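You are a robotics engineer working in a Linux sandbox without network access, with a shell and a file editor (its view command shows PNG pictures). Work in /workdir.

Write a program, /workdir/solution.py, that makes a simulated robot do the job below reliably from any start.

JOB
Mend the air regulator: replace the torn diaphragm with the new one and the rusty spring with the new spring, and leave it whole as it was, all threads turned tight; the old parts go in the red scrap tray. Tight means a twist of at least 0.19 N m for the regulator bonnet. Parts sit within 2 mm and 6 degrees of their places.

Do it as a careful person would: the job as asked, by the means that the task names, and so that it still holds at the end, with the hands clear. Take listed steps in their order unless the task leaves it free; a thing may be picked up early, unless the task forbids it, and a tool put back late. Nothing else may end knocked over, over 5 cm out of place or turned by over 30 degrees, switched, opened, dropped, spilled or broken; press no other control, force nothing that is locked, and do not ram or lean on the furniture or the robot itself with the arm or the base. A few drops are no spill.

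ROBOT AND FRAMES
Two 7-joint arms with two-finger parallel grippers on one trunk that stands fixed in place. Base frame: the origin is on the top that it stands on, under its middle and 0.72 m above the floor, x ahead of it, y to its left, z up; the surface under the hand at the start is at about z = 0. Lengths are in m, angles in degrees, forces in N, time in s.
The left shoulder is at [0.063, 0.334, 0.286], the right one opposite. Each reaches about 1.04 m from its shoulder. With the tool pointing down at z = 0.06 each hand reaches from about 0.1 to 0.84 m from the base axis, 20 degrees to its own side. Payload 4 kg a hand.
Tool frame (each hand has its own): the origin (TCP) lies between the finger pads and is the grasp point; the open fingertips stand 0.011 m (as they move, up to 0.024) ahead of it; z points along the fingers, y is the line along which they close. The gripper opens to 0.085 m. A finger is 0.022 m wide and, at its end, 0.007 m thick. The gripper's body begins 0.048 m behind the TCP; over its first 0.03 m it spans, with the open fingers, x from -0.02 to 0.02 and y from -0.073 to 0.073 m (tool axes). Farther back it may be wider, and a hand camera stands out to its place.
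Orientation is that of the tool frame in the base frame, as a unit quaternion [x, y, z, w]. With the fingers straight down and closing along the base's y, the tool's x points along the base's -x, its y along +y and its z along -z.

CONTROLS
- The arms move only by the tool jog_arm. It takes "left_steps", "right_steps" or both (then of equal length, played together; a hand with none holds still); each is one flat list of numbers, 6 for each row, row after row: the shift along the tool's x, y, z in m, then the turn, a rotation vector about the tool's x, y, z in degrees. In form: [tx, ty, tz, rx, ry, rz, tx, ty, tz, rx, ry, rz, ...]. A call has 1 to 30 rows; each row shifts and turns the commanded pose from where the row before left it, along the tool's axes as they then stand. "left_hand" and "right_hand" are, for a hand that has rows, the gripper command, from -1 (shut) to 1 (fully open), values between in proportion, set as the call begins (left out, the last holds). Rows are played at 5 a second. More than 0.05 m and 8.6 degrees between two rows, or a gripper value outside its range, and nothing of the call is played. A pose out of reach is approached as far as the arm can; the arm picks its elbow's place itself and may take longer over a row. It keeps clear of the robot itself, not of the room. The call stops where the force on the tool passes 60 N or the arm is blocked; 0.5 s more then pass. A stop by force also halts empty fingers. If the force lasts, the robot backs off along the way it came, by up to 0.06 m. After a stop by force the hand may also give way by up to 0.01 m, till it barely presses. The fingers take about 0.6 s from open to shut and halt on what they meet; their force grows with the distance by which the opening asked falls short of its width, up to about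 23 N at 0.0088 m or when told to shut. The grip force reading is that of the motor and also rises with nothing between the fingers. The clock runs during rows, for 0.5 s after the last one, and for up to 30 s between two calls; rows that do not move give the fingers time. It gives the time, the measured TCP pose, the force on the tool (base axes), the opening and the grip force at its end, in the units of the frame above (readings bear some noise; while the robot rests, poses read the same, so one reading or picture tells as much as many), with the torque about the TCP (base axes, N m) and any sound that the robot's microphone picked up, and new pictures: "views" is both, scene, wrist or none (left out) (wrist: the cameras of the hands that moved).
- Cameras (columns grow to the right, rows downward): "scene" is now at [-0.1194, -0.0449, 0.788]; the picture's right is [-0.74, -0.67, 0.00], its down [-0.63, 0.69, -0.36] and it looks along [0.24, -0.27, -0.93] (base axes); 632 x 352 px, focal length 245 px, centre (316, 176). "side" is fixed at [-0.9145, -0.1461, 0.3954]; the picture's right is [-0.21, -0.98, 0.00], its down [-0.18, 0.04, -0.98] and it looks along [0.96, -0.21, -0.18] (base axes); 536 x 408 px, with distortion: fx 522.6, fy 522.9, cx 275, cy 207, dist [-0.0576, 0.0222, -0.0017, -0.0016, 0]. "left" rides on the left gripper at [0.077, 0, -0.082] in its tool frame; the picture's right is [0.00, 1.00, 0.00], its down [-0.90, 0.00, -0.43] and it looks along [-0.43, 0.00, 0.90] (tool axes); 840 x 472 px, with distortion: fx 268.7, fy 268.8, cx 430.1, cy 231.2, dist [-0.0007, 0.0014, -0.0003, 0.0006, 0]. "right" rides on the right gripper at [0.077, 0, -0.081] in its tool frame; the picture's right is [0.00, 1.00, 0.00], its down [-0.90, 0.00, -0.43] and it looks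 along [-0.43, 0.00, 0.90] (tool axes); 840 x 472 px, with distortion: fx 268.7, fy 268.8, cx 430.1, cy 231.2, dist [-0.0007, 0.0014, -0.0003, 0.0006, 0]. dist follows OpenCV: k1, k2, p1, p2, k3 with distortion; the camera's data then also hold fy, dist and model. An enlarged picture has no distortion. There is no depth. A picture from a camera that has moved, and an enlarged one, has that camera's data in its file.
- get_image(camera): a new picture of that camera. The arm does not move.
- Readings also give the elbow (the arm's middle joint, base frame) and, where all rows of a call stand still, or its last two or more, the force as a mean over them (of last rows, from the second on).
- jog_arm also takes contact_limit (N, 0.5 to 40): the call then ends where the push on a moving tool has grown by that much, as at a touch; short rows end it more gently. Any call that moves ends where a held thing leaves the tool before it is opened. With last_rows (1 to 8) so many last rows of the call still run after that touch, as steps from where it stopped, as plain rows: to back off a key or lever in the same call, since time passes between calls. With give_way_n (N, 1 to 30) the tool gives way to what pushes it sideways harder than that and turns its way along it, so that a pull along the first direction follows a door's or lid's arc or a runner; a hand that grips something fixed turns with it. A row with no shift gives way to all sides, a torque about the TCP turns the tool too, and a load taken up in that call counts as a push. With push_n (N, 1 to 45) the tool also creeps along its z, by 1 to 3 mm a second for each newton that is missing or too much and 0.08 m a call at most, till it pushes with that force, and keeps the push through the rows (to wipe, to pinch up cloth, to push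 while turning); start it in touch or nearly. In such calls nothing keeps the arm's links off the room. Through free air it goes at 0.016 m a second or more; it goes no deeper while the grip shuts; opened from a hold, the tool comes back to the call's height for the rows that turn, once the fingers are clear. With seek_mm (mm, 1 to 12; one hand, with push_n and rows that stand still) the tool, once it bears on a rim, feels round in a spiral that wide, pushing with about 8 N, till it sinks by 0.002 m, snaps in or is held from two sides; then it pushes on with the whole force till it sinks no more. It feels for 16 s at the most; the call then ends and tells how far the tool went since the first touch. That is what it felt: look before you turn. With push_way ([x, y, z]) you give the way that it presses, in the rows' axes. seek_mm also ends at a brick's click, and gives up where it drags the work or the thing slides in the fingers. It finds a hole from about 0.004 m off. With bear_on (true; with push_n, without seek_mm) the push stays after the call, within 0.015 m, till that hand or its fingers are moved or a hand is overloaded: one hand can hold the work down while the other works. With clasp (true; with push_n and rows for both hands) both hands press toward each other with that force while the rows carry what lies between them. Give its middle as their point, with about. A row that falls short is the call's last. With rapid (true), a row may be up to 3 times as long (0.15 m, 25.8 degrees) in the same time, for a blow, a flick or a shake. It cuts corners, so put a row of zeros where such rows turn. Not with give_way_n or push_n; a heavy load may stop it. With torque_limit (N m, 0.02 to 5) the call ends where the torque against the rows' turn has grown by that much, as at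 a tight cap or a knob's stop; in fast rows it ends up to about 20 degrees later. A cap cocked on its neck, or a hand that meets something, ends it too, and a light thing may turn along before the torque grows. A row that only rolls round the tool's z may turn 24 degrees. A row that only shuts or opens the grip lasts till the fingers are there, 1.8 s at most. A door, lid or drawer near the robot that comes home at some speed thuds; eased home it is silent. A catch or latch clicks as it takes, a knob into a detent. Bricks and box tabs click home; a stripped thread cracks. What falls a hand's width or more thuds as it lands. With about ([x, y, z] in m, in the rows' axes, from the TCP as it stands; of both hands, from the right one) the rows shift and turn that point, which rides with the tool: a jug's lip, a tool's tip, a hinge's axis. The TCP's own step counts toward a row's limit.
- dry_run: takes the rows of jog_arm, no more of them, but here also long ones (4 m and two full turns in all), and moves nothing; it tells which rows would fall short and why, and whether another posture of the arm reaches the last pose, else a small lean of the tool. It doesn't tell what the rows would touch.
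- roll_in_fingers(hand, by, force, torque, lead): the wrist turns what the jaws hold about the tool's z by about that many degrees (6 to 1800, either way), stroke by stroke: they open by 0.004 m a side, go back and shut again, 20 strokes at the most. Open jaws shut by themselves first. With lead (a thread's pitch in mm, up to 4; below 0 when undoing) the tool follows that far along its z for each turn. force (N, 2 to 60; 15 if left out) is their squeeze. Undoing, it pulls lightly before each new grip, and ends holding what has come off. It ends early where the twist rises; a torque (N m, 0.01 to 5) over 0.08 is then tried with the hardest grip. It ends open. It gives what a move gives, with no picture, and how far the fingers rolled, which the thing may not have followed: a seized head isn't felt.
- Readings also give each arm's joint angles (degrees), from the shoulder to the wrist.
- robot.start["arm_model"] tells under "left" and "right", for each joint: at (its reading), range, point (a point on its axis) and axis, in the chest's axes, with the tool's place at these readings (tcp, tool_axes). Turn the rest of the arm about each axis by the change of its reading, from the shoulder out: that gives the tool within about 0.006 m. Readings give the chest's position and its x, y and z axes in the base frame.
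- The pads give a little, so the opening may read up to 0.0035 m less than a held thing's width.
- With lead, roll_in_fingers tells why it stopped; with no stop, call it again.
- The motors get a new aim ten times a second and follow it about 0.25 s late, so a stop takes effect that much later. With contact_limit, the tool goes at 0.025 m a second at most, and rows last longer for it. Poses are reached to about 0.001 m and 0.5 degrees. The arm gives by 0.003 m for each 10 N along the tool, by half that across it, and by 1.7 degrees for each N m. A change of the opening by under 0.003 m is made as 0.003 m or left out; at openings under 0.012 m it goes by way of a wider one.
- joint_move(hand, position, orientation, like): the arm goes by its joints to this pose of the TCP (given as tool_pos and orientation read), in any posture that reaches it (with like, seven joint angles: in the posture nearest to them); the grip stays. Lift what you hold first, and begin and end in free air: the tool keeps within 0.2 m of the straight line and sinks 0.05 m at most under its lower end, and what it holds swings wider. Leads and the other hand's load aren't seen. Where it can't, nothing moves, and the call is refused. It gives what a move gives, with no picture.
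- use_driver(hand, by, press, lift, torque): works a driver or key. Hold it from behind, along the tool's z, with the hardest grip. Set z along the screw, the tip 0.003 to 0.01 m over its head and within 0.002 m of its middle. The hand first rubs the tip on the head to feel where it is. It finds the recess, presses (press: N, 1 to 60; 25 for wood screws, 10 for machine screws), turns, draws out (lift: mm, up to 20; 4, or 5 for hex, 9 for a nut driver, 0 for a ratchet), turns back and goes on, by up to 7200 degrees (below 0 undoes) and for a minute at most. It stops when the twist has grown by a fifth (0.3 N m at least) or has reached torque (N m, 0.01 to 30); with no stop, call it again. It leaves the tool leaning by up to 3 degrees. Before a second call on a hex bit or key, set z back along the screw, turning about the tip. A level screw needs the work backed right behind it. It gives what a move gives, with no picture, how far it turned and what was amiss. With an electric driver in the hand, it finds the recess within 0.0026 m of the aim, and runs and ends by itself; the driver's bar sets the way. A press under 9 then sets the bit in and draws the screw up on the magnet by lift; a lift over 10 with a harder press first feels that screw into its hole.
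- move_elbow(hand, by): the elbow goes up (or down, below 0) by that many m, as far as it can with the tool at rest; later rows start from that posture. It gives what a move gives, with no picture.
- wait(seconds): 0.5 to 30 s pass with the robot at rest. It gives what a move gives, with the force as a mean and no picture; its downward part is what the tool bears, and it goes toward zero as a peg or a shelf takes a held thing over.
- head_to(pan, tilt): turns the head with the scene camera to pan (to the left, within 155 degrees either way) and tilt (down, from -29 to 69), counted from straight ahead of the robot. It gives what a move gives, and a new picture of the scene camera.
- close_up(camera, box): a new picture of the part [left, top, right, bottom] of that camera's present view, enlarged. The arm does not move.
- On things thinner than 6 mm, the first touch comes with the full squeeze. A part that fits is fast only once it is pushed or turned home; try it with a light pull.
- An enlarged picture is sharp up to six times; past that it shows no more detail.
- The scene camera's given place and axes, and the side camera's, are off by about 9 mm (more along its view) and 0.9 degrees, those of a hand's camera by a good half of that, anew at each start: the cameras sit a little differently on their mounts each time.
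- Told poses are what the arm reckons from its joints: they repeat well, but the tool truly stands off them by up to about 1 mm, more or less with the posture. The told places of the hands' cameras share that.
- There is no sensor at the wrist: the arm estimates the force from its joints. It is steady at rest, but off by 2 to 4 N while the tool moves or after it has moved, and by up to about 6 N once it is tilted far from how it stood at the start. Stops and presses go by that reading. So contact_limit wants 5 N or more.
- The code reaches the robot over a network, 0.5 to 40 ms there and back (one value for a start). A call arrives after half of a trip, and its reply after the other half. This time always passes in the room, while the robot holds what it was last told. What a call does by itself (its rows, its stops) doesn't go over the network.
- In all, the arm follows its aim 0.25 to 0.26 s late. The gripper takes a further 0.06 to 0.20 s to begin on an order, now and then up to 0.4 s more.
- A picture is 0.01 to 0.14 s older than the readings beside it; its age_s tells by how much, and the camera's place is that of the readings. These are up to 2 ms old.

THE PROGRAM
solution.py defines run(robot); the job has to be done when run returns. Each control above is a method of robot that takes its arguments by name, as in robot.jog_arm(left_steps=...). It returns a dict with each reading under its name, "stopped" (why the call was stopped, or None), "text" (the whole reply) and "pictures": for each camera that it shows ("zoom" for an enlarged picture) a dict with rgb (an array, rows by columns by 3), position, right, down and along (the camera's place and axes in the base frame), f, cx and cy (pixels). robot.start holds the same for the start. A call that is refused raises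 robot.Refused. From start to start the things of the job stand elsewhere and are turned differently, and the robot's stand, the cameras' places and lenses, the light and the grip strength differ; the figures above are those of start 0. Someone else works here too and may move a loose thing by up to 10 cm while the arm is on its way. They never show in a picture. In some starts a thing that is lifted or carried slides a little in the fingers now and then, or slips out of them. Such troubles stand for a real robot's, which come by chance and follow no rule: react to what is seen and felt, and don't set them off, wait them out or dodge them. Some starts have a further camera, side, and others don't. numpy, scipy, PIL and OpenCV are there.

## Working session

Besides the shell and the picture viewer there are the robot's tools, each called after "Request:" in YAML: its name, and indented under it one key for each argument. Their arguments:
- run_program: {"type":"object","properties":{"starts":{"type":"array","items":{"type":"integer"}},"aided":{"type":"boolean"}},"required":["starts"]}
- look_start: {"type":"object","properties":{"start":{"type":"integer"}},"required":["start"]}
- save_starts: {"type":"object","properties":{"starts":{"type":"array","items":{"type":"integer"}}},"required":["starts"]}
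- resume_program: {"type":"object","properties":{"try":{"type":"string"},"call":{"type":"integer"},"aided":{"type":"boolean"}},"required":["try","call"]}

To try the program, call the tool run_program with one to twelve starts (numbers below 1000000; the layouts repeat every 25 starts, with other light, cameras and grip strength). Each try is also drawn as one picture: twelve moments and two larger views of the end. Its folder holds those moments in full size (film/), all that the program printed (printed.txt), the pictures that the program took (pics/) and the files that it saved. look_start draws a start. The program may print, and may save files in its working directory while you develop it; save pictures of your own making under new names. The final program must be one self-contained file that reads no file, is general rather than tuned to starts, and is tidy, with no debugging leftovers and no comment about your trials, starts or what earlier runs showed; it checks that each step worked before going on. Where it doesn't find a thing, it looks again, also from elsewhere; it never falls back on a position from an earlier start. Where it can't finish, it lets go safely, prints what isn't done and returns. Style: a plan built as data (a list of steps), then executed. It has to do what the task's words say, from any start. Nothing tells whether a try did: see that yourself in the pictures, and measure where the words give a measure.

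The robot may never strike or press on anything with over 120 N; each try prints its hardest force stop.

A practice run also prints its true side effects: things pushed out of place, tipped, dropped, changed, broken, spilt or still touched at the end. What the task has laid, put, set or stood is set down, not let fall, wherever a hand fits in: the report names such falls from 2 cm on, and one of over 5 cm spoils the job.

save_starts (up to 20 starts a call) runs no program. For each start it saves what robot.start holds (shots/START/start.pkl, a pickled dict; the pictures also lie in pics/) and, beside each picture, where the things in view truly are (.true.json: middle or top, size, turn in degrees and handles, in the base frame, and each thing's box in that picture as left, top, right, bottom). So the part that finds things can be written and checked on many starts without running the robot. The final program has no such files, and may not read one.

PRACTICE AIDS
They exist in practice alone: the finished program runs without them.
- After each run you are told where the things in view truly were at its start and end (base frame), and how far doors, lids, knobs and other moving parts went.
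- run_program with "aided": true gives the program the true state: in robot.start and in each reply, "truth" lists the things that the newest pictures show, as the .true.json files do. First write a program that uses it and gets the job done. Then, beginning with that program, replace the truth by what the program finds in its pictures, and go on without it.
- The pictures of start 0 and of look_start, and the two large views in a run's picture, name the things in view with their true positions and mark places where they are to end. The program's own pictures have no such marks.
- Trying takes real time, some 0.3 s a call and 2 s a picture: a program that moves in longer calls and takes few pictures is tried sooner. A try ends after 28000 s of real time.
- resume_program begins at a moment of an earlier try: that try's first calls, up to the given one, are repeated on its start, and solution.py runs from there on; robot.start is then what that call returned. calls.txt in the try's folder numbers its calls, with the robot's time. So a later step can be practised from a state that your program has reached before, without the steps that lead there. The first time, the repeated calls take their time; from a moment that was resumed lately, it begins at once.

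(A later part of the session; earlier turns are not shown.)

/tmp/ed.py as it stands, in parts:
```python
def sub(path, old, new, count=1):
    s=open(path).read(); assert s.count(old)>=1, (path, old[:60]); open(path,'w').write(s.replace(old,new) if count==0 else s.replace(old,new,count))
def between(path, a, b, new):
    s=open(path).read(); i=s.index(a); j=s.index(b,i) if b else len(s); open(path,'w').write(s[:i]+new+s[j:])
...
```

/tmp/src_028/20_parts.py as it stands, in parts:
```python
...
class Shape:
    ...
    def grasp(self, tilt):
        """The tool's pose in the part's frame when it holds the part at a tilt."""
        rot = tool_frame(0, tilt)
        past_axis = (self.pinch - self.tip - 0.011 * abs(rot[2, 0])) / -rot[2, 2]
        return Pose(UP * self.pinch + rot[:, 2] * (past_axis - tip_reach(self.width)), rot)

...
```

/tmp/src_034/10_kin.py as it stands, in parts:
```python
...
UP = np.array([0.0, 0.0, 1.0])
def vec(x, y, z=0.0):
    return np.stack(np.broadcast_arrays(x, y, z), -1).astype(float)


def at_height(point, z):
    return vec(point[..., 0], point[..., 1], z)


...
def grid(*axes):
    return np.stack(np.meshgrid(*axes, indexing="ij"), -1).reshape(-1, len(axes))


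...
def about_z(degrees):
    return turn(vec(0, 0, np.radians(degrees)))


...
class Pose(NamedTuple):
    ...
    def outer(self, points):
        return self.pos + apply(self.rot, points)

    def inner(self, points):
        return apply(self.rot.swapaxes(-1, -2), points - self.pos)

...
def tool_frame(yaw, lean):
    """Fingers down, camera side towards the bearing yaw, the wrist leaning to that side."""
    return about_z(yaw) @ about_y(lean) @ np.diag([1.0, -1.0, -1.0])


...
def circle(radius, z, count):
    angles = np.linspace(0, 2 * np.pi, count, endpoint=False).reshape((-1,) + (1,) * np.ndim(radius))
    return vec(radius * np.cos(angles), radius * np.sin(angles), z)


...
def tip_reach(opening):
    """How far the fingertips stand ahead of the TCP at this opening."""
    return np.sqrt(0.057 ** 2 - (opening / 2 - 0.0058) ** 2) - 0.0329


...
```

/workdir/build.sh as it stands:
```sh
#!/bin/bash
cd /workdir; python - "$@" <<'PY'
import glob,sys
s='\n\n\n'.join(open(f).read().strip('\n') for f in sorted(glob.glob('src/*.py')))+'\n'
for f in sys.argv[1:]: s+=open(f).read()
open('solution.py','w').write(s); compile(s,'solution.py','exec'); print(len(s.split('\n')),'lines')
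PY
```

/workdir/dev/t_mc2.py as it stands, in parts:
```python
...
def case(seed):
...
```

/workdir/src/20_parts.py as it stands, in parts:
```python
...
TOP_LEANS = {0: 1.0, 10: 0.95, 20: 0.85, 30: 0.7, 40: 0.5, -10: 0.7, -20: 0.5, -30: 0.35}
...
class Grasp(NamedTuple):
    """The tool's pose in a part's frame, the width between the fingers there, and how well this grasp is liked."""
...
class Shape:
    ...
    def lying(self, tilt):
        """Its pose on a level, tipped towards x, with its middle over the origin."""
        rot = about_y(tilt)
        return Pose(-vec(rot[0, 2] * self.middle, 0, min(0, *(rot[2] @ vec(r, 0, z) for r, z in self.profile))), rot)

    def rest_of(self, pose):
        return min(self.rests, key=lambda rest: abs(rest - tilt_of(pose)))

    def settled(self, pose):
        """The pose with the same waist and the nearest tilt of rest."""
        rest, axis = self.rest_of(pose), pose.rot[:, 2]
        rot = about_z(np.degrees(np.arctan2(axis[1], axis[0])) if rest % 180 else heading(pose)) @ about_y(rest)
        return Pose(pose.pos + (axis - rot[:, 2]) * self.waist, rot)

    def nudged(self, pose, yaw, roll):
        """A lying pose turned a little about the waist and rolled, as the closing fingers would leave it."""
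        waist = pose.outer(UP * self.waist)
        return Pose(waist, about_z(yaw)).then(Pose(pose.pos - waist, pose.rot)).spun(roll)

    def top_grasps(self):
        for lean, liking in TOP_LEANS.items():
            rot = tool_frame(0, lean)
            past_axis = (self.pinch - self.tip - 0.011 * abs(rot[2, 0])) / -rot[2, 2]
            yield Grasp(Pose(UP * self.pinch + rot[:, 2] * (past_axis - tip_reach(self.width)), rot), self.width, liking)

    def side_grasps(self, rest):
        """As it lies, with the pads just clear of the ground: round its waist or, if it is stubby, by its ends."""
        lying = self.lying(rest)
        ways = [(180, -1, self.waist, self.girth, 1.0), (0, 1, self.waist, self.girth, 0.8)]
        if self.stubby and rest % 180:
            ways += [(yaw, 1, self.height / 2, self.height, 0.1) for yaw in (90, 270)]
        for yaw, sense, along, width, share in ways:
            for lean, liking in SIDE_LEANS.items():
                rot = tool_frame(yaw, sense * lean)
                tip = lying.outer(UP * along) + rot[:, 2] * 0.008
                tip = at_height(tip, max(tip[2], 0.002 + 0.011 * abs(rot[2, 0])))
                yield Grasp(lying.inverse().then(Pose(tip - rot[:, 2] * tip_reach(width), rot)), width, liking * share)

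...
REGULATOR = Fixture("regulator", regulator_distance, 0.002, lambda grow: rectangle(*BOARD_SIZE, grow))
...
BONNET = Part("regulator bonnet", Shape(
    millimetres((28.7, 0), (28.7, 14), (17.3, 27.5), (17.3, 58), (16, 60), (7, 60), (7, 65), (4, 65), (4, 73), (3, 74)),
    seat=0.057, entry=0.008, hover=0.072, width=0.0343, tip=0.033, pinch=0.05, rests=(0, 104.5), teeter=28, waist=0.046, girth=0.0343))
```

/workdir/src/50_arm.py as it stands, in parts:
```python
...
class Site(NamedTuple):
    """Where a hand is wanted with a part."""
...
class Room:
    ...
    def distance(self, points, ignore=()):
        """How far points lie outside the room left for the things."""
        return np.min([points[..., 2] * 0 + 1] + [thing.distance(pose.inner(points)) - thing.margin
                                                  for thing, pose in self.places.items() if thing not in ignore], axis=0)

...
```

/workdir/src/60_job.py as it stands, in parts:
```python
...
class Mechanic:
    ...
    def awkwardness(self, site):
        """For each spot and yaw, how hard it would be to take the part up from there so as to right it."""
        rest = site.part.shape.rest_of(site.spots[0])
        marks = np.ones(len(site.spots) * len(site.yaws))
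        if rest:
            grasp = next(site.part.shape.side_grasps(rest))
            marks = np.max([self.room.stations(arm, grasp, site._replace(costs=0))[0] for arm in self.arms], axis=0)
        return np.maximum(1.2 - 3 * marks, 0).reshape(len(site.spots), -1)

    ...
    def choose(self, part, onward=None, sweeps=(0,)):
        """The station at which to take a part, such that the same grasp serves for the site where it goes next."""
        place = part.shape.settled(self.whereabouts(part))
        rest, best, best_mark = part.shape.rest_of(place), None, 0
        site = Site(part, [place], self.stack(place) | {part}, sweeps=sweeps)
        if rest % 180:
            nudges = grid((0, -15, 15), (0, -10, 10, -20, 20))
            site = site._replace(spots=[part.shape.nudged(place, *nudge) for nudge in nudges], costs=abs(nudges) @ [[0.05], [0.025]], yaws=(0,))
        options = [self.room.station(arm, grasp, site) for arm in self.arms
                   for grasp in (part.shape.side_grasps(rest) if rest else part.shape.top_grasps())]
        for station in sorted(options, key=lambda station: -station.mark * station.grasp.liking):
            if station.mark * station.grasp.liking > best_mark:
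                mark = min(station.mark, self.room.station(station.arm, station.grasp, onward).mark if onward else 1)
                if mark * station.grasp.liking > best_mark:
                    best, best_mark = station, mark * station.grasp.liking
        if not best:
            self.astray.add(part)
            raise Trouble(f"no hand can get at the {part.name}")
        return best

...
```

```bash
cd /workdir && cat dev/t_mc2.py; echo ------; cat dev/logger.py; echo -----; cat dev/sum.sh; cat /tmp/ed.py; echo ----; cat runs/040_start52/printed.txt | cut -c1-200 | tail -40
```

```text
# Monte Carlo of the whole righting of a fallen part, on the kinematic stand-in
exec(open('/workdir/dev/t_side.py').read().split("\nif __na"+"me__=='__main__':\n    run=")[0])
exec("class Sim"+open('/workdir/dev/fake.py').read().split("class Sim")[1].split("def play")[0])
import io,contextlib,collections
REC=pickle.load(open('data/carry.pkl','rb'))
def lean(s): R=s.spot.then(s.grasp.pose).rot; return np.degrees(np.arctan2(-R[2,0],-R[2,2]))
def grounded(m,part):
    p=part.shape.settled(m.places[part]); return Pose(at_height(p.pos,part.shape.lying(part.shape.rest_of(p)).pos[2]),p.rot)
def case(seed):
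    rng=np.random.default_rng(seed); n=seed%25
    recs=[r for r in REC[n] if r['part'] not in ('torn diaphragm','rusty spring')]; w=np.array([len(r['path']) for r in recs],float)
    while True:
        sim=Sim(n); m=sim.m=Mechanic(sim); r=recs[rng.choice(len(recs),p=w/w.sum())]; part=PARTS[r['part']]
        m.places.update({THINGS[a]:Pose(*v) for a,v in r['places'].items()}); m.room.bound(vec(r['bench'][:,0],r['bench'][:,1]))
        for a,h in zip(m.arms,r['homes']): a.q=a.home=h; a.pose=a.aim=a.chain.pose(h); sim.set(a.hand,a.pose,h)
        p=m.ground(r['path'][rng.integers(len(r['path']))]+rng.normal(size=3)*.05); rest=rng.choice([t for t in part.shape.rests if t]); bal=m.room.robot_balls()
        if p[2]>0 or m.room.distance(p+.015*UP)<part.shape.radius*.8 or (norm(bal[:,:3]-p-.02*UP)-bal[:,3]).min()<part.shape.radius or depth_inside(m.room.bench,p)<0: continue
        m.places[part]=Pose(p).spun(rng.uniform(0,360)).then(part.shape.lying(rest))
        b=grid(np.arange(-.6,.7,.004),np.arange(-.8,.8,.004),[0]); m.bare=b[depth_inside(m.room.bench,b)>0]
        m.measure=lambda arm,part,guess,*a: arm.load() if arm.held is part else guess.pose
        m.check_seat=lambda *a: None; m.locate=lambda part: (m.astray.discard(part),m.places.update({part:grounded(m,part)})); tk=m.take; m.log=[]
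        def take(s): sim.w=s.grasp.width; m.log.append(f"{s.arm.hand[0]}{tilt_of(m.places[part]):.0f}/{lean(s):.0f}"); return tk(s)
        m.take=take
        return sim,m,part
def one(seed):
    sim,m,part=case(seed); base={NEW_DIAPHRAGM:NECK,BONNET:NECK,NEW_SPRING:NEW_DIAPHRAGM,BUTTON:NEW_SPRING}[part]; buf=io.StringIO(); t=time.time()
    if base not in m.stack(m.places[NECK]): m.places[base]=m.seat(base)
    with contextlib.redirect_stdout(buf): ok=attempt(m,'fit',Mechanic.fit,part,base)
    tr=[l.split(': ')[1][:-1].replace(part.name,'') for l in buf.getvalue().split('\n') if l.startswith('Trouble')]
    return seed,part.name,ok,m.log,tr,round(sim.t),round(time.time()-t)
if __name__=='__main__':
    from multiprocessing import Pool
    seeds=eval(sys.argv[1]); R=Pool(2).map(one,seeds,1)
    for r in R:
        if not r[2] or r[4] or len(r[3])>4 or len(R)<15: print(*r[:3],' '.join(r[3]),dict(collections.Counter(r[4])),*r[5:])
    ok=[r for r in R if r[2]]; print('ok',len(ok),'of',len(R),'takes',np.mean([len(r[3]) for r in ok]).round(2),'sim',np.mean([r[5] for r in ok]).round(),'cpu',np.mean([r[6] for r in R]).round(1))
------


# ======================= development logging (never part of the final program)
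import pickle, time, os
np.set_printoptions(precision=4, suppress=True, linewidth=220)
_run, _measure, _mm = run, measure, Mechanic.measure
LOG = dict(truth={}, t=0, n=0, calls=0)
def _tr(name):
    t = LOG['truth'].get(name)
    return t and f"{t.get('centre') or t.get('top')} z{t.get('foot_top_z')} yaw{t.get('yaw')} tilt{t.get('tilt')} @{t['t']:.0f}"
class Proxy:
    def __init__(s, r): s.r = r; s.start = r.start; s.Refused = r.Refused; s.see(r.start)
    def see(s, r):
        LOG['t'] = r.get('time_s', LOG['t'])
        for t in r.get('truth', []):
            old = LOG['truth'].get(t['name']); LOG['truth'][t['name']] = dict(t, t=LOG['t'])
            if old and t['name'] in ('scrap',) and norm(np.array(old['top']) - t['top']) > .003: print('  MOVED tray', old['top'], t['top'], LOG['t'])
    def __getattr__(s, name):
        def call(**kw):
            try: r = getattr(s.r, name)(**kw)
            except s.Refused as e: print('  REFUSED', name, e, kw.get('like')); raise
            if name == 'joint_move' and abs(np.array(kw['like']) - r[kw['hand'] + '_joint angles']).max() > 10: print('  WILD', kw['like'])
            s.see(r); LOG['calls'] += 1
            if name in ('close_up', 'get_image'): LOG['raw'] = list(r['pictures'].values())[0]; return r
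            if name == 'wait': return r
            h = kw.get('hand') or ('left' if 'left_steps' in kw else 'right')
            extra = [l for l in r['text'].split('\n') if not l.startswith(('left_', 'right_', 'chest', 'head', 'time_s', 'truth')) and 'joints allow' not in l and l.strip()]
            opts = {k: round(v, 3) for k, v in kw.items() if isinstance(v, (int, float))}
            st = np.reshape(kw.get(h + '_steps', [0] * 6), (-1, 6))
            R = Rotation.from_quat(r[h + '_orientation']).as_matrix()
            print(f"  #{LOG['calls']} {r['time_s']:.1f} {name[:5]} {h[0]} n{len(st)} {opts} p={np.array(r[h+'_tool_pos'])} yaw={np.degrees(np.arctan2(R[0,1],-R[1,1])):.1f} tilt={np.degrees(np.arctan2(-R[2,0],-R[2,2])):.1f} F={r[h+'_wrist_force']} T={r[h+'_wrist_torque']} w={r[h+'_width']} g={r[h+'_gripper_force']}"
                  + (f" q={r[h+'_joint angles']}" if name == 'joint_move' else '') + (f" STOP {r['stopped'][:100]}" if r['stopped'] else ''), *[l[:200] for l in extra if not r['stopped'] or r['stopped'][:30] not in l])
            return r
        return call
def measure(picture, shape, guess, hidden):
    out = _measure(picture, shape, guess, hidden); LOG['m'].append((*out, guess)); return out
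def _logged(self, arm, part, *guesses):
    t0 = time.process_time(); LOG['m'] = []; out = _mm(self, arm, part, *guesses); pose, sup, (guess, spread, _) = max(LOG['m'], key=lambda m: m[1])
    name = 'regulator bonnet' if part is NECK else part.name; t = LOG['truth'].get(name); err = ''
    if part is NECK and 'axis' in LOG: err = (pose.pos - LOG['axis']) * 1000
    elif t:
        c = np.array(t.get('centre') or t['top']); H = dict(diap=.018, spri=.034, butt=.016, bonn=.074)[name.split()[-1][:4]]
        if part is BONNET and 'axis' not in LOG: LOG['axis'] = at_height(c, .056)
        err = (pose.outer(UP * H / 2) - (at_height(c, np.mean(t['foot_top_z'])) if 'centre' not in t else c)) * 1000
    by = {}
    for p, s, g in LOG['m']: k = round(tilt_of(g.pose)) if len(guesses) > 2 else len(by); by[k] = round(float(max(by.get(k, 0), s)), 2)
    print(f"  M{LOG['n']} {part.name}{' HELD' if arm.held is part else ''} sup={sup:.2f} {'ok' if out else 'NO'} {by if len(by) > 1 else ''} pos={pose.pos} tilt={tilt_of(pose):.1f} moved={((pose.pos-(arm.load() if arm.held is part else guess).pos)*1000).round(1)} err={np.round(err,1) if len(err) else ''} truth={_tr(name) if part is not NECK else ''} cpu={time.process_time()-t0:.1f}")
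    raw = dict(LOG['raw']); raw['rgb'] = cv2.imencode('.png', raw['rgb'])[1]
    with open('measures.pkl', 'ab') as f:
        pickle.dump(dict(n=LOG['n'], t=LOG['t'], raw=raw, camera=tuple(arm.camera), places={k.name: tuple(v) for k, v in self.places.items() if v and k not in self.astray}, pose=tuple(arm.pose), width=arm.width, hand=arm.hand, held=arm.held and arm.held.name, grasp=arm.grasp and tuple(arm.grasp.pose),
                         part=part.name, guess=tuple(guess), spread=spread, guesses=[(tuple(g.pose), g.spread, g.doubt) for g in guesses], found=tuple(pose), support=sup, truth=dict(LOG['truth']), axis=LOG.get('axis')), f)
    LOG['n'] += 1
    return out
Mechanic.measure = _logged
_gl = Arm.glance
def _glance(self):
    pic = _gl(self); raw = dict(LOG['raw']); raw['rgb'] = cv2.imencode('.png', raw['rgb'])[1]; m = LOG['mech']
    with open('glances.pkl', 'ab') as f:
        pickle.dump(dict(n=LOG['n'], raw=raw, camera=tuple(self.camera), pose=tuple(self.pose), places={k.name: tuple(v) for k, v in m.places.items()}, astray=[p.name for p in m.astray], balls=m.room.robot_balls(), bench=m.room.bench and m.room.bench.points[m.room.bench.vertices], truth=dict(LOG['truth'])), f)
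    print(f"  GLANCE {self.hand} from {pic.camera.pos}")
    return pic
Arm.glance = _glance
_init = Mechanic.__init__
def _minit(self, robot): _init(self, robot); LOG['mech'] = self
Mechanic.__init__ = _minit
_ch = Mechanic.choose
def _choose(self, part, *a, **k):
    t0 = time.process_time(); s = _ch(self, part, *a, **k); R = s.spot.then(s.grasp.pose).rot
    print(f"  CHOOSE {part.name} {s.arm.hand} mark={s.mark:.2f} lean={np.degrees(np.arctan2(-R[2,0],-R[2,2])):.0f} rest={tilt_of(s.spot):.0f} cpu={time.process_time()-t0:.1f}"); return s
Mechanic.choose = _choose
_bo = Mechanic.get_clear
def _get_clear(self):
    self.robot.get_image(camera='scene'); [self.robot.get_image(camera=a.hand) for a in self.arms]
    for n in LOG['truth']:
        if LOG['truth'][n].get('tilt') is not None and 'leaflet' not in n: print('  AFTER', n, _tr(n))
    _bo(self)
Mechanic.get_clear = _get_clear
_ho = Mechanic.height_over
def _height_over(self, arm, spot):
    h = _ho(self, arm, spot); print(f"  left {h:.4f}"); return h
Mechanic.height_over = _height_over
def run(robot):
    try: _run(Proxy(robot))
    finally:
        for n in LOG['truth']: print('END', n, _tr(n))
        print(' ' * 2100)
-----
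#!/bin/bash
# sum.sh RUN: one line per start and its troubles
for d in runs/$1_*; do f=$d/printed.txt; echo "== ${d##*start} done=$(grep -c '^Done' $f) refused=$(grep -c REFUSED $f) weak=$(grep -E '^  M[0-9]+ .* ok ' $f | grep -oE 'sup=0\.2[0-7]' | wc -l)"; grep -E "Trouble|Not done|STOP.*(blocked|passed)|Error" $f | sed 's/while trying to //' | cut -c1-140; done
def sub(path, old, new, count=1):
    s=open(path).read(); assert s.count(old)>=1, (path, old[:60]); open(path,'w').write(s.replace(old,new) if count==0 else s.replace(old,new,count))
def between(path, a, b, new):
    s=open(path).read(); i=s.index(a); j=s.index(b,i) if b else len(s); open(path,'w').write(s[:i]+new+s[j:])
H,K,P,S,V,A,J=['/workdir/src/'+n+'.py' for n in ('00_head','10_kin','20_parts','30_sight','40_survey','50_arm','60_job')]
----
  AFTER new spring [0.095, -0.208, 0.084] z[0.067, 0.101] yaw-85.0 tilt0 @408
  AFTER regulator bonnet [-0.105, -0.149, 0.037] z[0.0, 0.074] yaw118.0 tilt0 @408
  AFTER red scrap tray [0.343, -0.444, 0.015] z[0.0, 0.03] yaw-54.0 tilt0 @408
  AFTER spring button [0.107, -0.136, 0.008] z[0.0, 0.016] yaw157.0 tilt180 @408
  AFTER torn diaphragm [0.349, -0.417, 0.013] z[0.004, 0.022] yaw75.0 tilt0 @408
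  AFTER rusty spring [0.356, -0.462, 0.021] z[0.004, 0.038] yaw35.0 tilt0 @408
  GLANCE left from [ 0.0792 -0.1763  0.3928]
  M35 spring button sup=0.37 ok {0: 0.36, 57: 0.3, 90: 0.17, 180: 0.37} pos=[ 0.1076 -0.136   0.016 ] tilt=180.0 moved=[ 0.2 -0.1 -0. ] err=[ 0.6  0.  -0. ] truth=[0.107, -0.136, 0.008] z[0.0, 0.016] 
Trouble while trying to put the spring button back: no hand can get at the spring button.
  AFTER new diaphragm [0.095, -0.208, 0.072] z[0.063, 0.081] yaw-176.0 tilt0 @408
  AFTER new spring [0.095, -0.208, 0.084] z[0.067, 0.101] yaw-85.0 tilt0 @408
  AFTER regulator bonnet [-0.105, -0.149, 0.037] z[0.0, 0.074] yaw118.0 tilt0 @408
  AFTER red scrap tray [0.343, -0.444, 0.015] z[0.0, 0.03] yaw-54.0 tilt0 @408
  AFTER spring button [0.107, -0.136, 0.008] z[0.0, 0.016] yaw157.0 tilt180 @408
  AFTER torn diaphragm [0.349, -0.417, 0.013] z[0.004, 0.022] yaw75.0 tilt0 @408
  AFTER rusty spring [0.356, -0.462, 0.021] z[0.004, 0.038] yaw35.0 tilt0 @408
  GLANCE left from [ 0.0792 -0.1763  0.3928]
  M36 spring button sup=0.37 ok {0: 0.35, 57: 0.3, 90: 0.17, 180: 0.37} pos=[ 0.1076 -0.136   0.016 ] tilt=180.0 moved=[ 0.2 -0.2 -0. ] err=[ 0.6  0.  -0. ] truth=[0.107, -0.136, 0.008] z[0.0, 0.016] 
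Trouble while trying to put the spring button back: no hand can get at the spring button.
  AFTER new diaphragm [0.095, -0.208, 0.072] z[0.063, 0.081] yaw-176.0 tilt0 @408
  AFTER new spring [0.095, -0.208, 0.084] z[0.067, 0.101] yaw-85.0 tilt0 @408
  AFTER regulator bonnet [-0.105, -0.149, 0.037] z[0.0, 0.074] yaw118.0 tilt0 @408
  AFTER red scrap tray [0.343, -0.444, 0.015] z[0.0, 0.03] yaw-54.0 tilt0 @408
  AFTER spring button [0.107, -0.136, 0.008] z[0.0, 0.016] yaw157.0 tilt180 @408
  AFTER torn diaphragm [0.349, -0.417, 0.013] z[0.004, 0.022] yaw75.0 tilt0 @408
  AFTER rusty spring [0.356, -0.462, 0.021] z[0.004, 0.038] yaw35.0 tilt0 @408
Done: let go safely.
  #259 451.5 joint l n1 {} p=[0.2218 0.1752 0.4398] yaw=-6.5 tilt=6.1 F=[0.6, -2.5, -0.1] T=[0.37, 0.04, -0.12] w=0.0314 g=0.0 q=[39.5, -8.2, 0.7, 89.9, -3.4, 103.4, -33.0]
Done: take the hands away.
Not done: put the spring button back; put the bonnet back; screw the bonnet tight; take the hands away.
END new diaphragm [0.095, -0.208, 0.072] z[0.063, 0.081] yaw-176.0 tilt0 @452
END new spring [0.095, -0.208, 0.084] z[0.067, 0.101] yaw-85.0 tilt0 @452
END regulator bonnet [-0.105, -0.149, 0.037] z[0.0, 0.074] yaw118.0 tilt0 @452
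END scrap [0.343, -0.444, 0.004] zNone yaw-54.0 tiltNone @452
END regulator leaflet [0.425, -0.129, 0.133] z[0.0, 0.265] yaw-26.0 tilt0 @452
END red scrap tray [0.343, -0.444, 0.015] z[0.0, 0.03] yaw-54.0 tilt0 @408
END spring button [0.107, -0.136, 0.008] z[0.0, 0.016] yaw157.0 tilt180 @452
END torn diaphragm [0.349, -0.417, 0.013] z[0.004, 0.022] yaw75.0 tilt0 @452
END rusty spring [0.356, -0.462, 0.021] z[0.004, 0.038] yaw35.0 tilt0 @452
                                                                                                                                                                                                        
```

```bash
cd /workdir && cp -r src /tmp/src_040 && cat > /tmp/e1.py <<'EOF'
exec(open('/tmp/ed.py').read())
sub(P,'''    def top_grasps(self):
        for lean, liking in TOP_LEANS.items():
            rot = tool_frame(0, lean)
            past_axis = (self.pinch - self.tip - 0.011 * abs(rot[2, 0])) / -rot[2, 2]
            yield Grasp(Pose(UP * self.pinch + rot[:, 2] * (past_axis - tip_reach(self.width)), rot), self.width, liking)

    def side_grasps(self, rest):
''','''    def grasps(self, rest, aside=0.0):
        """The ways to hold it as it rests, with the pads so far off centre."""
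        return self.side_grasps(rest, aside) if rest else self.top_grasps(aside)

    def top_grasps(self, aside):
        for lean, liking in TOP_LEANS.items():
            rot = tool_frame(0, lean)
            past_axis = (self.pinch - self.tip - 0.011 * abs(rot[2, 0])) / -rot[2, 2]
            yield Grasp(Pose(vec(aside, 0, self.pinch) + rot[:, 2] * (past_axis - tip_reach(self.width)), rot), self.width, liking)

    def side_grasps(self, rest, aside):
''')
sub(P,'''                tip = lying.outer(UP * along) + rot[:, 2] * 0.008
''','''                tip = lying.outer(UP * along) + rot[:, 2] * 0.008 + about_z(yaw)[:, 0] * aside
''')
sub(J,"grasp = next(site.part.shape.side_grasps(rest))","grasp = next(site.part.shape.grasps(rest))")
between(J,"        options = [self.room.station(arm, grasp, site) for arm in self.arms\n","        if not best:\n",
'''        for aside in (0, 0.006, -0.006):
            options = [self.room.station(arm, grasp, site) for arm in self.arms for grasp in part.shape.grasps(rest, aside)]
            for station in sorted(options, key=lambda station: -station.mark * station.grasp.liking):
                if station.mark * station.grasp.liking > best_mark:
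                    mark = min(station.mark, self.room.station(station.arm, station.grasp, onward).mark if onward else 1)
                    if mark * station.grasp.liking > best_mark:
                        best, best_mark = station, mark * station.grasp.liking
            if best_mark > 0.02:
                break
''')
EOF
python /tmp/e1.py && grep -n "side_grasps\|top_grasps" dev/*.py | cut -c1-160; head -c 1500 dev/t_side.py; echo; grep -n "def about_z" -A6 src/10_kin.py;  grep -n "def tool_frame" -A6 src/10_kin.py; grep -n "def hand_balls" -A22 src/10_kin.py
```

```text
dev/t_mc1.py:20:        for g,l in zip(part.shape.side_grasps(rest),np.repeat(leans,2)): best[l]=max(best.get(l,-9),m.room.station(arm,g,site).mark)
dev/t_side.py:25:        for g in part.shape.side_grasps(rest):
# planning for fallen parts in the state of a logged glance
exec(open('/workdir/dev/mv.py').read().split("\nif __na"+"me__")[0])
THINGS={t.name:t for t in (*PARTS.values(),TRAY,REGULATOR,LEAFLET)}
def gs(run):
    out=[]
    with open(f'runs/{run}/glances.pkl','rb') as f:
        while True:
            try: out.append(pickle.load(f))
            except EOFError: return out
class Fake:
    def __init__(s,n): s.start=pickle.load(open(f'shots/{n if os.path.exists(f"shots/{n}") else n%25}/start.pkl','rb'))
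def mech_of(run,g):
    n=int(run.split('start')[1]); m=Mechanic(Fake(n)); m.places.update({THINGS[k]:Pose(*v) for k,v in g['places'].items()})
    b=vec(g['bench'][:,0],g['bench'][:,1]); m.room.bound(b); p=grid(np.arange(-.6,.7,.003),np.arange(-.8,.8,.003),[0]); m.bare=p[depth_inside(m.room.bench,p)>0]
    txt=open(f'runs/{run}/printed.txt').read().split('Done: choose where')[0]
    for a in m.arms:
        q=re.findall(r'joint %s .* q=(\[[^]]*\])'%a.hand[0],txt)
        if q: a.q=a.home=np.array(eval(q[-1]))
    return m
if __name__=='__main__':
    run=sys.argv[1]; m=mech_of(run,gs(run)[-1]); M=ms(run)[int(sys.argv[2])]; part=PARTS[M['part']]; m.places[part]=Pose(*M['found'])
    place=part.shape.settled(m.places[part]); rest=part.shape.rest_of(place); site=Site(part,[place],{part},yaws=(0,) if rest%180 else ALL_ROUND); on=m.free_site(part)
    print(place.pos,heading(place),rest)
    for arm in m.arms:
        for g in part.shape.side_grasps(rest):
            s=m.room.sta
39:def about_z(degrees):
40-    return turn(vec(0, 0, np.radians(degrees)))
41-
42-
43-def apply(rot, points):
44-    return points @ rot.T if rot.ndim == 2 else (rot @ points[..., None])[..., 0]
45-
84:def tool_frame(yaw, lean):
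85-    """Fingers down, camera side towards the bearing yaw, the wrist leaning to that side."""
86-    return about_z(yaw) @ about_y(lean) @ np.diag([1.0, -1.0, -1.0])
87-
88-
89-def heading(pose):
90-    """The bearing of a frame whose y lies level."""
163:def hand_balls(opening):
164-    """Balls [x, y, z, radius] in the tool frame that cover the hand; the fingers come last."""
165-    y, tip = opening / 2, tip_reach(opening)
166-    body = [(0, -0.022, -0.07, 0.026), (0, 0.022, -0.07, 0.026), (0, 0, -0.12, 0.042),
167-            (0.085, 0, -0.098, 0.022), (0.056, 0, -0.116, 0.012), (-0.042, 0, -0.097, 0.021),
168-            (-0.042, 0, -0.115, 0.021)] + [(0.056, side, -0.148, 0.023) for side in (-0.03, 0, 0.03)]
169-    links = [balls_along(vec(0, s * (y + 0.024), tip - 0.044), vec(0, s * 0.056, -0.073), 4, 0.016) for s in (-1, 1)]
170-    fingers = grid((-0.005, 0.005), (-y - 0.006, y + 0.006), tip - np.array([0.006, 0.018, 0.03]), [0.0075])
171-    return np.vstack([body, *links, fingers])
172-
173-
174-class Chain:
175-    """Kinematics of one arm; any number of postures go at once."""
176-
177-    def __init__(self, start, hand):
178-        model = start["arm_model"][hand]
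179-        chest = Pose(np.array(start["chest position"]), np.array(start["chest axes"]).T)
180-        self.rest = np.array(model["at"], float)
181-        self.limits = np.array(model["range"], float)
182-        self.points = chest.outer(np.array(model["point"]))
183-        self.axes = unit(apply(chest.rot, np.array(model["axis"])))
184-        self.tool = Pose(chest.outer(np.array(model["tcp"])),
185-                         Rotation.from_matrix(chest.rot @ np.array(model["tool_axes"]).T).as_matrix())
```

```bash
cd /workdir && python - <<'EOF'
s=open('dev/t_mc2.py').read()
s=s.replace("""        if p[2]>0 or m.room""","""        if os.environ.get('EDGE'):
            fx=m.places[REGULATOR]; rim=fx.outer(REGULATOR.outline(part.shape.radius+rng.uniform(0,.004))); i=rng.integers(len(rim)); a=rng.uniform(); p=at_height(rim[i]*a+rim[(i+1)%len(rim)]*(1-a),0)
            if part is BONNET: continue
            rest=rng.choice(part.shape.rests)
        if p[2]>0 or m.room""")
s=s.replace("""        b=grid(np.arange(-.6""","""        if os.environ.get('EDGE'):
            pts=m.places[part].outer(np.vstack([circle(r,z,16) for r,z in part.shape.profile]))
            if m.room.distance(pts,{part}).min()<-.002: continue
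        b=grid(np.arange(-.6""")
open('dev/t_mc2.py','w').write(s)
EOF
head -12 dev/mv.py | cut -c1-200; export OMP_NUM_THREADS=1 OPENBLAS_NUM_THREADS=1; ./build.sh; time EDGE=1 python dev/t_mc2.py "range(0,40)"
```

```text
exec(open('/workdir/dev/common.py').read())
PARTS={p.name:p for p in (NECK,TORN_DIAPHRAGM,NEW_DIAPHRAGM,RUSTY_SPRING,NEW_SPRING,BUTTON,BONNET)}
def ms(run):
    out=[]
    with open(f'runs/{run}/measures.pkl','rb') as f:
        while True:
            try: m=pickle.load(f)
            except EOFError: break
            m['run']=run; out.append(m)
    return out
def pic_of(m):
    raw=dict(m['raw']); raw['rgb']=cv2.imdecode(raw['rgb'],1)
1683 lines
4 new diaphragm True l136/10 l0/40 {'the left arm has no free way': 1} 65 16
5 spring button False  {'no hand can get at the ': 6} 0 5
8 spring button False  {'no hand can get at the ': 6} 0 5
14 spring button False  {'no hand can get at the ': 6} 0 5
25 new diaphragm False  {'no hand can get at the ': 6} 0 3
26 spring button False  {'no hand can get at the ': 6} 0 1
28 new diaphragm False  {'no hand can get at the ': 6} 0 5
32 new diaphragm False  {'no hand can get at the ': 6} 0 3
37 spring button False  {'no hand can get at the ': 6} 0 7
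ok 32 of 40 takes 2.25 sim 76.0 cpu 5.7
real	1m56.125s
user	3m41.845s
sys	0m6.689s
```

```bash
cd /workdir && cat dev/common.py | head -20; export OMP_NUM_THREADS=1 OPENBLAS_NUM_THREADS=1; cat > dev/t_mc3.py <<'EOF'
exec(open('/workdir/dev/t_mc2.py').read().split("\nif __na"+"me__=='__main__':\n    from multi")[0])
for seed in eval(sys.argv[1]):
    sim,m,part=case(seed); place=part.shape.settled(m.places[part]); rest=part.shape.rest_of(place)
    site=Site(part,[place],{part})
    if rest%180:
        nudges = grid((0, -15, 15), (0, -10, 10, -20, 20))
        site = site._replace(spots=[part.shape.nudged(place, *nudge) for nudge in nudges], costs=abs(nudges) @ [[0.05], [0.025]], yaws=(0,))
    loc=m.places[REGULATOR].inner(place.pos); ax=m.places[REGULATOR].rot.T@place.rot[:,2]
    print(seed,part.name,'rest',rest,'at',place.pos.round(3),'board-local',(loc*1000).round(),'axis',ax.round(2),
      [round(max(m.room.station(a,g,site).mark for a in m.arms for g in part.shape.grasps(rest,s)),2) for s in (0,.006,-.006)])
EOF
EDGE=1 python dev/t_mc3.py "(5,8,14,25,26,28,32,37)"
```

```text
import re,glob,json,sys,pickle,time,os
os.chdir('/workdir')
for f in sorted(glob.glob('src/*.py')): exec(compile(open(f).read(),f,'exec'))
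sys.path.insert(0,'dev'); from grid import load; from truth import truth_of
np.set_printoptions(precision=4, suppress=True, linewidth=200)
NOMOUNT=Pose(np.zeros(3))
def survey_data(s): return pickle.load(open(f'data/survey{s}.pkl','rb'))
def view(pic,g=0.8): return (255*(pic.rgb/255)**g).astype(np.uint8)
def draw(pic,pts,col=(0,255,0),im=None,r=1):
    im=view(pic) if im is None else im
    for u,v in np.clip(pic.project(np.reshape(pts,(-1,3))),-1e4,1e4): cv2.circle(im,(int(u*16),int(v*16)),int(r*16),col,-1,cv2.LINE_AA,4)
    return im
def label(im,t,at=(4,16)):
    cv2.putText(im,str(t),at,0,0.55,(0,0,0),3,cv2.LINE_AA); cv2.putText(im,str(t),at,0,0.55,(255,255,0),1,cv2.LINE_AA); return im
def show(ims,cols=3,s=0.75,out='/tmp/m.png'):
    ims=[cv2.resize(i,None,fx=s,fy=s,interpolation=cv2.INTER_AREA if s<=1 else cv2.INTER_CUBIC) for i in ims]
    h=max(i.shape[0] for i in ims); w=max(i.shape[1] for i in ims)
    W=np.zeros((h*((len(ims)+cols-1)//cols),w*cols,3),np.uint8)
    for k,i in enumerate(ims): W[k//cols*h:k//cols*h+i.shape[0],k%cols*w:k%cols*w+i.shape[1]]=i
    cv2.imwrite(out,W[:,:,::-1])
5 spring button rest 57 at [ 0.004 -0.231  0.006] board-local [49. 74.  6.] axis [-0.31 -0.78  0.54] [np.float64(0.0), np.float64(0.0), np.float64(0.0)]
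8 spring button rest 57 at [ 0.02  -0.077  0.006] board-local [ -8. -66.   6.] axis [ 0.84 -0.01  0.54] [np.float64(0.0), np.float64(0.0), np.float64(0.0)]
14 spring button rest 180 at [ 0.137 -0.306  0.016] board-local [-98.  33.  16.] axis [ 0.  0. -1.] [np.float64(0.0), np.float64(0.0), np.float64(0.0)]
25 new diaphragm rest 136 at [ 0.133 -0.324  0.017] board-local [-108.   48.   17.] axis [ 0.16 -0.68 -0.72] [np.float64(0.0), np.float64(0.0), np.float64(0.0)]
26 spring button rest 0 at [0.076 0.012 0.   ] board-local [-97. -10.   0.] axis [0. 0. 1.] [np.float64(0.0), np.float64(0.0), np.float64(0.0)]
28 new diaphragm rest 180 at [0.036 0.224 0.018] board-local [39. 78. 18.] axis [-0. -0. -1.] [np.float64(0.0), np.float64(0.0), np.float64(0.0)]
32 new diaphragm rest 136 at [0.122 0.275 0.017] board-local [-110.  -14.   17.] axis [ 0.38 -0.58 -0.72] [np.float64(0.0), np.float64(0.0), np.float64(0.0)]
37 spring button rest 90 at [ 0.089 -0.031  0.011] board-local [-104.   53.   11.] axis [0.82 0.57 0.  ] [np.float64(0.0), np.float64(0.0), np.float64(0.0)]
```

```bash
cd /workdir && export OMP_NUM_THREADS=1 OPENBLAS_NUM_THREADS=1; cp src/60_job.py /tmp/60_keep.py; sed -i 's/for aside in (0, 0.006, -0.006):/for aside in (0,):/' src/60_job.py; EDGE=1 python dev/t_mc2.py "range(0,40)" | tail -1; cp /tmp/60_keep.py src/60_job.py; python dev/t_mc2.py "range(0,60)"
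```

```text
ok 29 of 40 takes 2.28 sim 73.0 cpu 4.3
3 new diaphragm False  {'no hand can get at the ': 6} 0 3
14 spring button False  {'no hand can get at the ': 6} 0 5
29 regulator bonnet True l104/-10 l0/20 {'the left arm has no free way': 1} 71 14
52 new spring False  {'no hand can get at the ': 6} 0 9
ok 57 of 60 takes 2.35 sim 85.0 cpu 8.0
```

```bash
cd /workdir && ./build.sh dev/logger.py
```

```text
1769 lines
```

Request:
run_program:
  starts: [52]
  aided: true

```text
start 52: the program ran to its end; ended at 644 s after 358 calls; force stops 0; side effects: none; picture: runs/041_start52/film.png
truly, at the start (base frame, m): new diaphragm middle [0.223, -0.311, 0.009], turned 133.0 degrees; new spring middle [0.129, -0.13, 0.017], turned 3.0 degrees; regulator bonnet middle [0.095, -0.209, 0.094], turned -45.0 degrees; scrap top [0.343, -0.444, 0.004], turned -54.0 degrees; regulator leaflet middle [0.425, -0.129, 0.133], turned -26.0 degrees; red scrap tray middle [0.343, -0.444, 0.015], turned -54.0 degrees
truly, at the end (base frame, m): new spring middle [0.095, -0.209, 0.084], turned -86.0 degrees; regulator bonnet middle [0.095, -0.209, 0.094], turned 172.0 degrees; torn diaphragm middle [0.341, -0.472, 0.013], turned -65.0 degrees; rusty spring middle [0.35, -0.416, 0.021], turned 85.0 degrees; scrap top [0.343, -0.444, 0.004], turned -54.0 degrees; regulator leaflet middle [0.425, -0.129, 0.133], turned -26.0 degrees
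0 tiltNone @644
END regulator leaflet [0.425, -0.129, 0.133] z[0.0, 0.265] yaw-26.0 tilt0 @644
END red scrap tray [0.343, -0.444, 0.015] z[0.0, 0.03] yaw-54.0 tilt0 @634
END spring button [0.096, -0.209, 0.103] z[0.095, 0.111] yaw146.0 tilt0 @510
END torn diaphragm [0.341, -0.472, 0.013] z[0.004, 0.022] yaw-65.0 tilt0 @644
END rusty spring [0.35, -0.416, 0.021] z[0.004, 0.038] yaw85.0 tilt0 @644
```

```bash
cd /workdir && dev/sum.sh 041; grep -E "CHOOSE|AFTER spring button" runs/041_start52/printed.txt | cut -c1-140 | tail -12
```

```text
== 52 done=18 refused=3 weak=0
  CHOOSE regulator bonnet left mark=0.52 lean=20 rest=0 cpu=0.7
  CHOOSE spring button left mark=0.98 lean=10 rest=0 cpu=0.7
  CHOOSE rusty spring left mark=0.93 lean=20 rest=0 cpu=0.2
  CHOOSE torn diaphragm left mark=0.92 lean=30 rest=0 cpu=0.2
  CHOOSE new diaphragm left mark=0.97 lean=10 rest=0 cpu=0.1
  CHOOSE new spring left mark=0.86 lean=10 rest=0 cpu=0.2
  CHOOSE spring button left mark=0.93 lean=10 rest=0 cpu=0.2
  CHOOSE regulator bonnet left mark=0.82 lean=20 rest=0 cpu=0.2
  CHOOSE regulator bonnet left mark=0.56 lean=20 rest=0 cpu=0.7
```

```bash
cd /workdir && cat src/10_kin.py | sed -n 1,162p
```

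```text
# --------------------------------------------------------------------------- geometry

UP = np.array([0.0, 0.0, 1.0])


def vec(x, y, z=0.0):
    return np.stack(np.broadcast_arrays(x, y, z), -1).astype(float)


def at_height(point, z):
    return vec(point[..., 0], point[..., 1], z)


def norm(v):
    return np.linalg.norm(v, axis=-1)


def unit(v):
    return v / (norm(v)[..., None] + 1e-12)


def grid(*axes):
    return np.stack(np.meshgrid(*axes, indexing="ij"), -1).reshape(-1, len(axes))


def wrap(degrees):
    return (degrees + 180.0) % 360.0 - 180.0


def turn(rotvec):
    """Rotation matrices of rotation vectors (radians), for any leading shape."""
    return Rotation.from_rotvec(rotvec.reshape(-1, 3)).as_matrix().reshape(rotvec.shape + (3,))


def about_y(degrees):
    return turn(vec(0, np.radians(degrees), 0))


def about_z(degrees):
    return turn(vec(0, 0, np.radians(degrees)))


def apply(rot, points):
    return points @ rot.T if rot.ndim == 2 else (rot @ points[..., None])[..., 0]


def nearest_turn(rot, axis):
    """The rotation nearest to rot whose z lies along an axis."""
    hinge = np.cross(rot[:, 2], axis)
    return turn(unit(hinge) * np.arctan2(norm(hinge), rot[:, 2] @ axis)) @ rot


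class Pose(NamedTuple):
    pos: np.ndarray
    rot: np.ndarray = np.eye(3)

    def outer(self, points):
        return self.pos + apply(self.rot, points)

    def inner(self, points):
        return apply(self.rot.swapaxes(-1, -2), points - self.pos)

    def then(self, other):
        return Pose(self.outer(other.pos), self.rot @ other.rot)

    def inverse(self):
        return Pose(self.inner(np.zeros(3)), self.rot.swapaxes(-1, -2))

    def raised(self, height):
        return Pose(self.pos + UP * height, self.rot)

    def spun(self, degrees):
        """Turned about its own z."""
        return self.then(Pose(np.zeros(np.shape(degrees) + (3,)), about_z(degrees)))

    def at(self, index):
        return Pose(self.pos[index], self.rot[index])

    def changed(self, change):
        """Shifted and turned along its own axes by six numbers."""
        return self.then(Pose(change[..., :3], turn(change[..., 3:])))


def tool_frame(yaw, lean):
    """Fingers down, camera side towards the bearing yaw, the wrist leaning to that side."""
    return about_z(yaw) @ about_y(lean) @ np.diag([1.0, -1.0, -1.0])


def heading(pose):
    """The bearing of a frame whose y lies level."""
    return np.degrees(np.arctan2(-pose.rot[0, 1], pose.rot[1, 1]))


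def tilt_of(pose):
    return np.degrees(np.arctan2(norm(pose.rot[:2, 2]), pose.rot[2, 2]))


def outside(*excess):
    """Distance to a solid from the excesses along its perpendicular directions."""
    excess = np.stack(excess)
    return np.sqrt((np.maximum(excess, 0) ** 2).sum(0)) + np.minimum(excess.max(0), 0)


def box_distance(p, length, width, height):
    return outside(abs(p[..., 0]) - length / 2, abs(p[..., 1]) - width / 2, p[..., 2] - height)


def depth_inside(hull, points):
    """How far points lie within a convex polygon on the bench's level."""
    return -(points[..., :2] @ hull.equations[:, :2].T + hull.equations[:, 2]).max(-1)


def circle(radius, z, count):
    angles = np.linspace(0, 2 * np.pi, count, endpoint=False).reshape((-1,) + (1,) * np.ndim(radius))
    return vec(radius * np.cos(angles), radius * np.sin(angles), z)


def rectangle(length, width, z, grow=0.0):
    """Points along the sides of a level rectangle about the origin."""
    corners = vec(np.array([-1, 1, 1, -1]) * (length / 2 + grow), np.array([-1, -1, 1, 1]) * (width / 2 + grow), z)
    return np.linspace(corners, np.roll(corners, 1, 0), 12, endpoint=False).reshape(-1, 3)


def behind_solid(eye, points, encloses, step=0.001):
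    """Which points have a solid, given by a test for its inside, on their line of sight."""
    steps = np.minimum(np.arange(1, 100) * step, norm(eye - points)[:, None])
    return encloses(points[:, None] + unit(eye - points)[:, None] * steps[..., None]).any(1)


def balls_along(start, end, count, radius):
    return np.column_stack([np.linspace(start, end, count), np.full(count, radius)])


def behind_balls(eye, points, balls):
    """Which points have one of the balls [x, y, z, radius] on their line of sight."""
    rays, centres = points - eye, balls[:, :3] - eye
    along = np.clip(unit(rays) @ centres.T, 0, norm(rays)[:, None])
    nearest = norm(centres) ** 2 - 2 * along * (unit(rays) @ centres.T) + along ** 2
    return ((nearest < balls[:, 3] ** 2) & (norm(centres) > balls[:, 3] + 0.01)).any(1)


# --------------------------------------------------------------------------- the robot's body

MAST = np.vstack([balls_along(vec(0, 0, 0.02), vec(0, 0, 0.04), 2, 0.049),
                  balls_along(vec(-0.062, 0, 0.095), vec(0, 0, 0.07), 2, 0.036),
                  balls_along(vec(-0.04, -0.015, 0.098), vec(0.067, -0.015, 0.098), 9, 0.014),
                  balls_along(vec(-0.04, 0.015, 0.098), vec(0.067, 0.015, 0.098), 9, 0.014),
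                  balls_along(vec(0, 0, 0.11), vec(-0.15, 0, 0.7), 28, 0.021),
                  balls_along(vec(-0.16, 0, 0.79), vec(-0.11, 0, 0.79), 2, 0.07)])
FINGER_BALLS = 12


def tip_reach(opening):
    """How far the fingertips stand ahead of the TCP at this opening."""
    return np.sqrt(0.057 ** 2 - (opening / 2 - 0.0058) ** 2) - 0.0329


def finger_distance(p, opening):
    back, out = tip_reach(opening) - p[..., 2], abs(p[..., 1]) - opening / 2
    return outside(abs(p[..., 0]) - 0.012, -out - 0.0005, out - np.interp(back, (0.004, 0.03), (0.008, 0.03)), -back - 0.0005)
```

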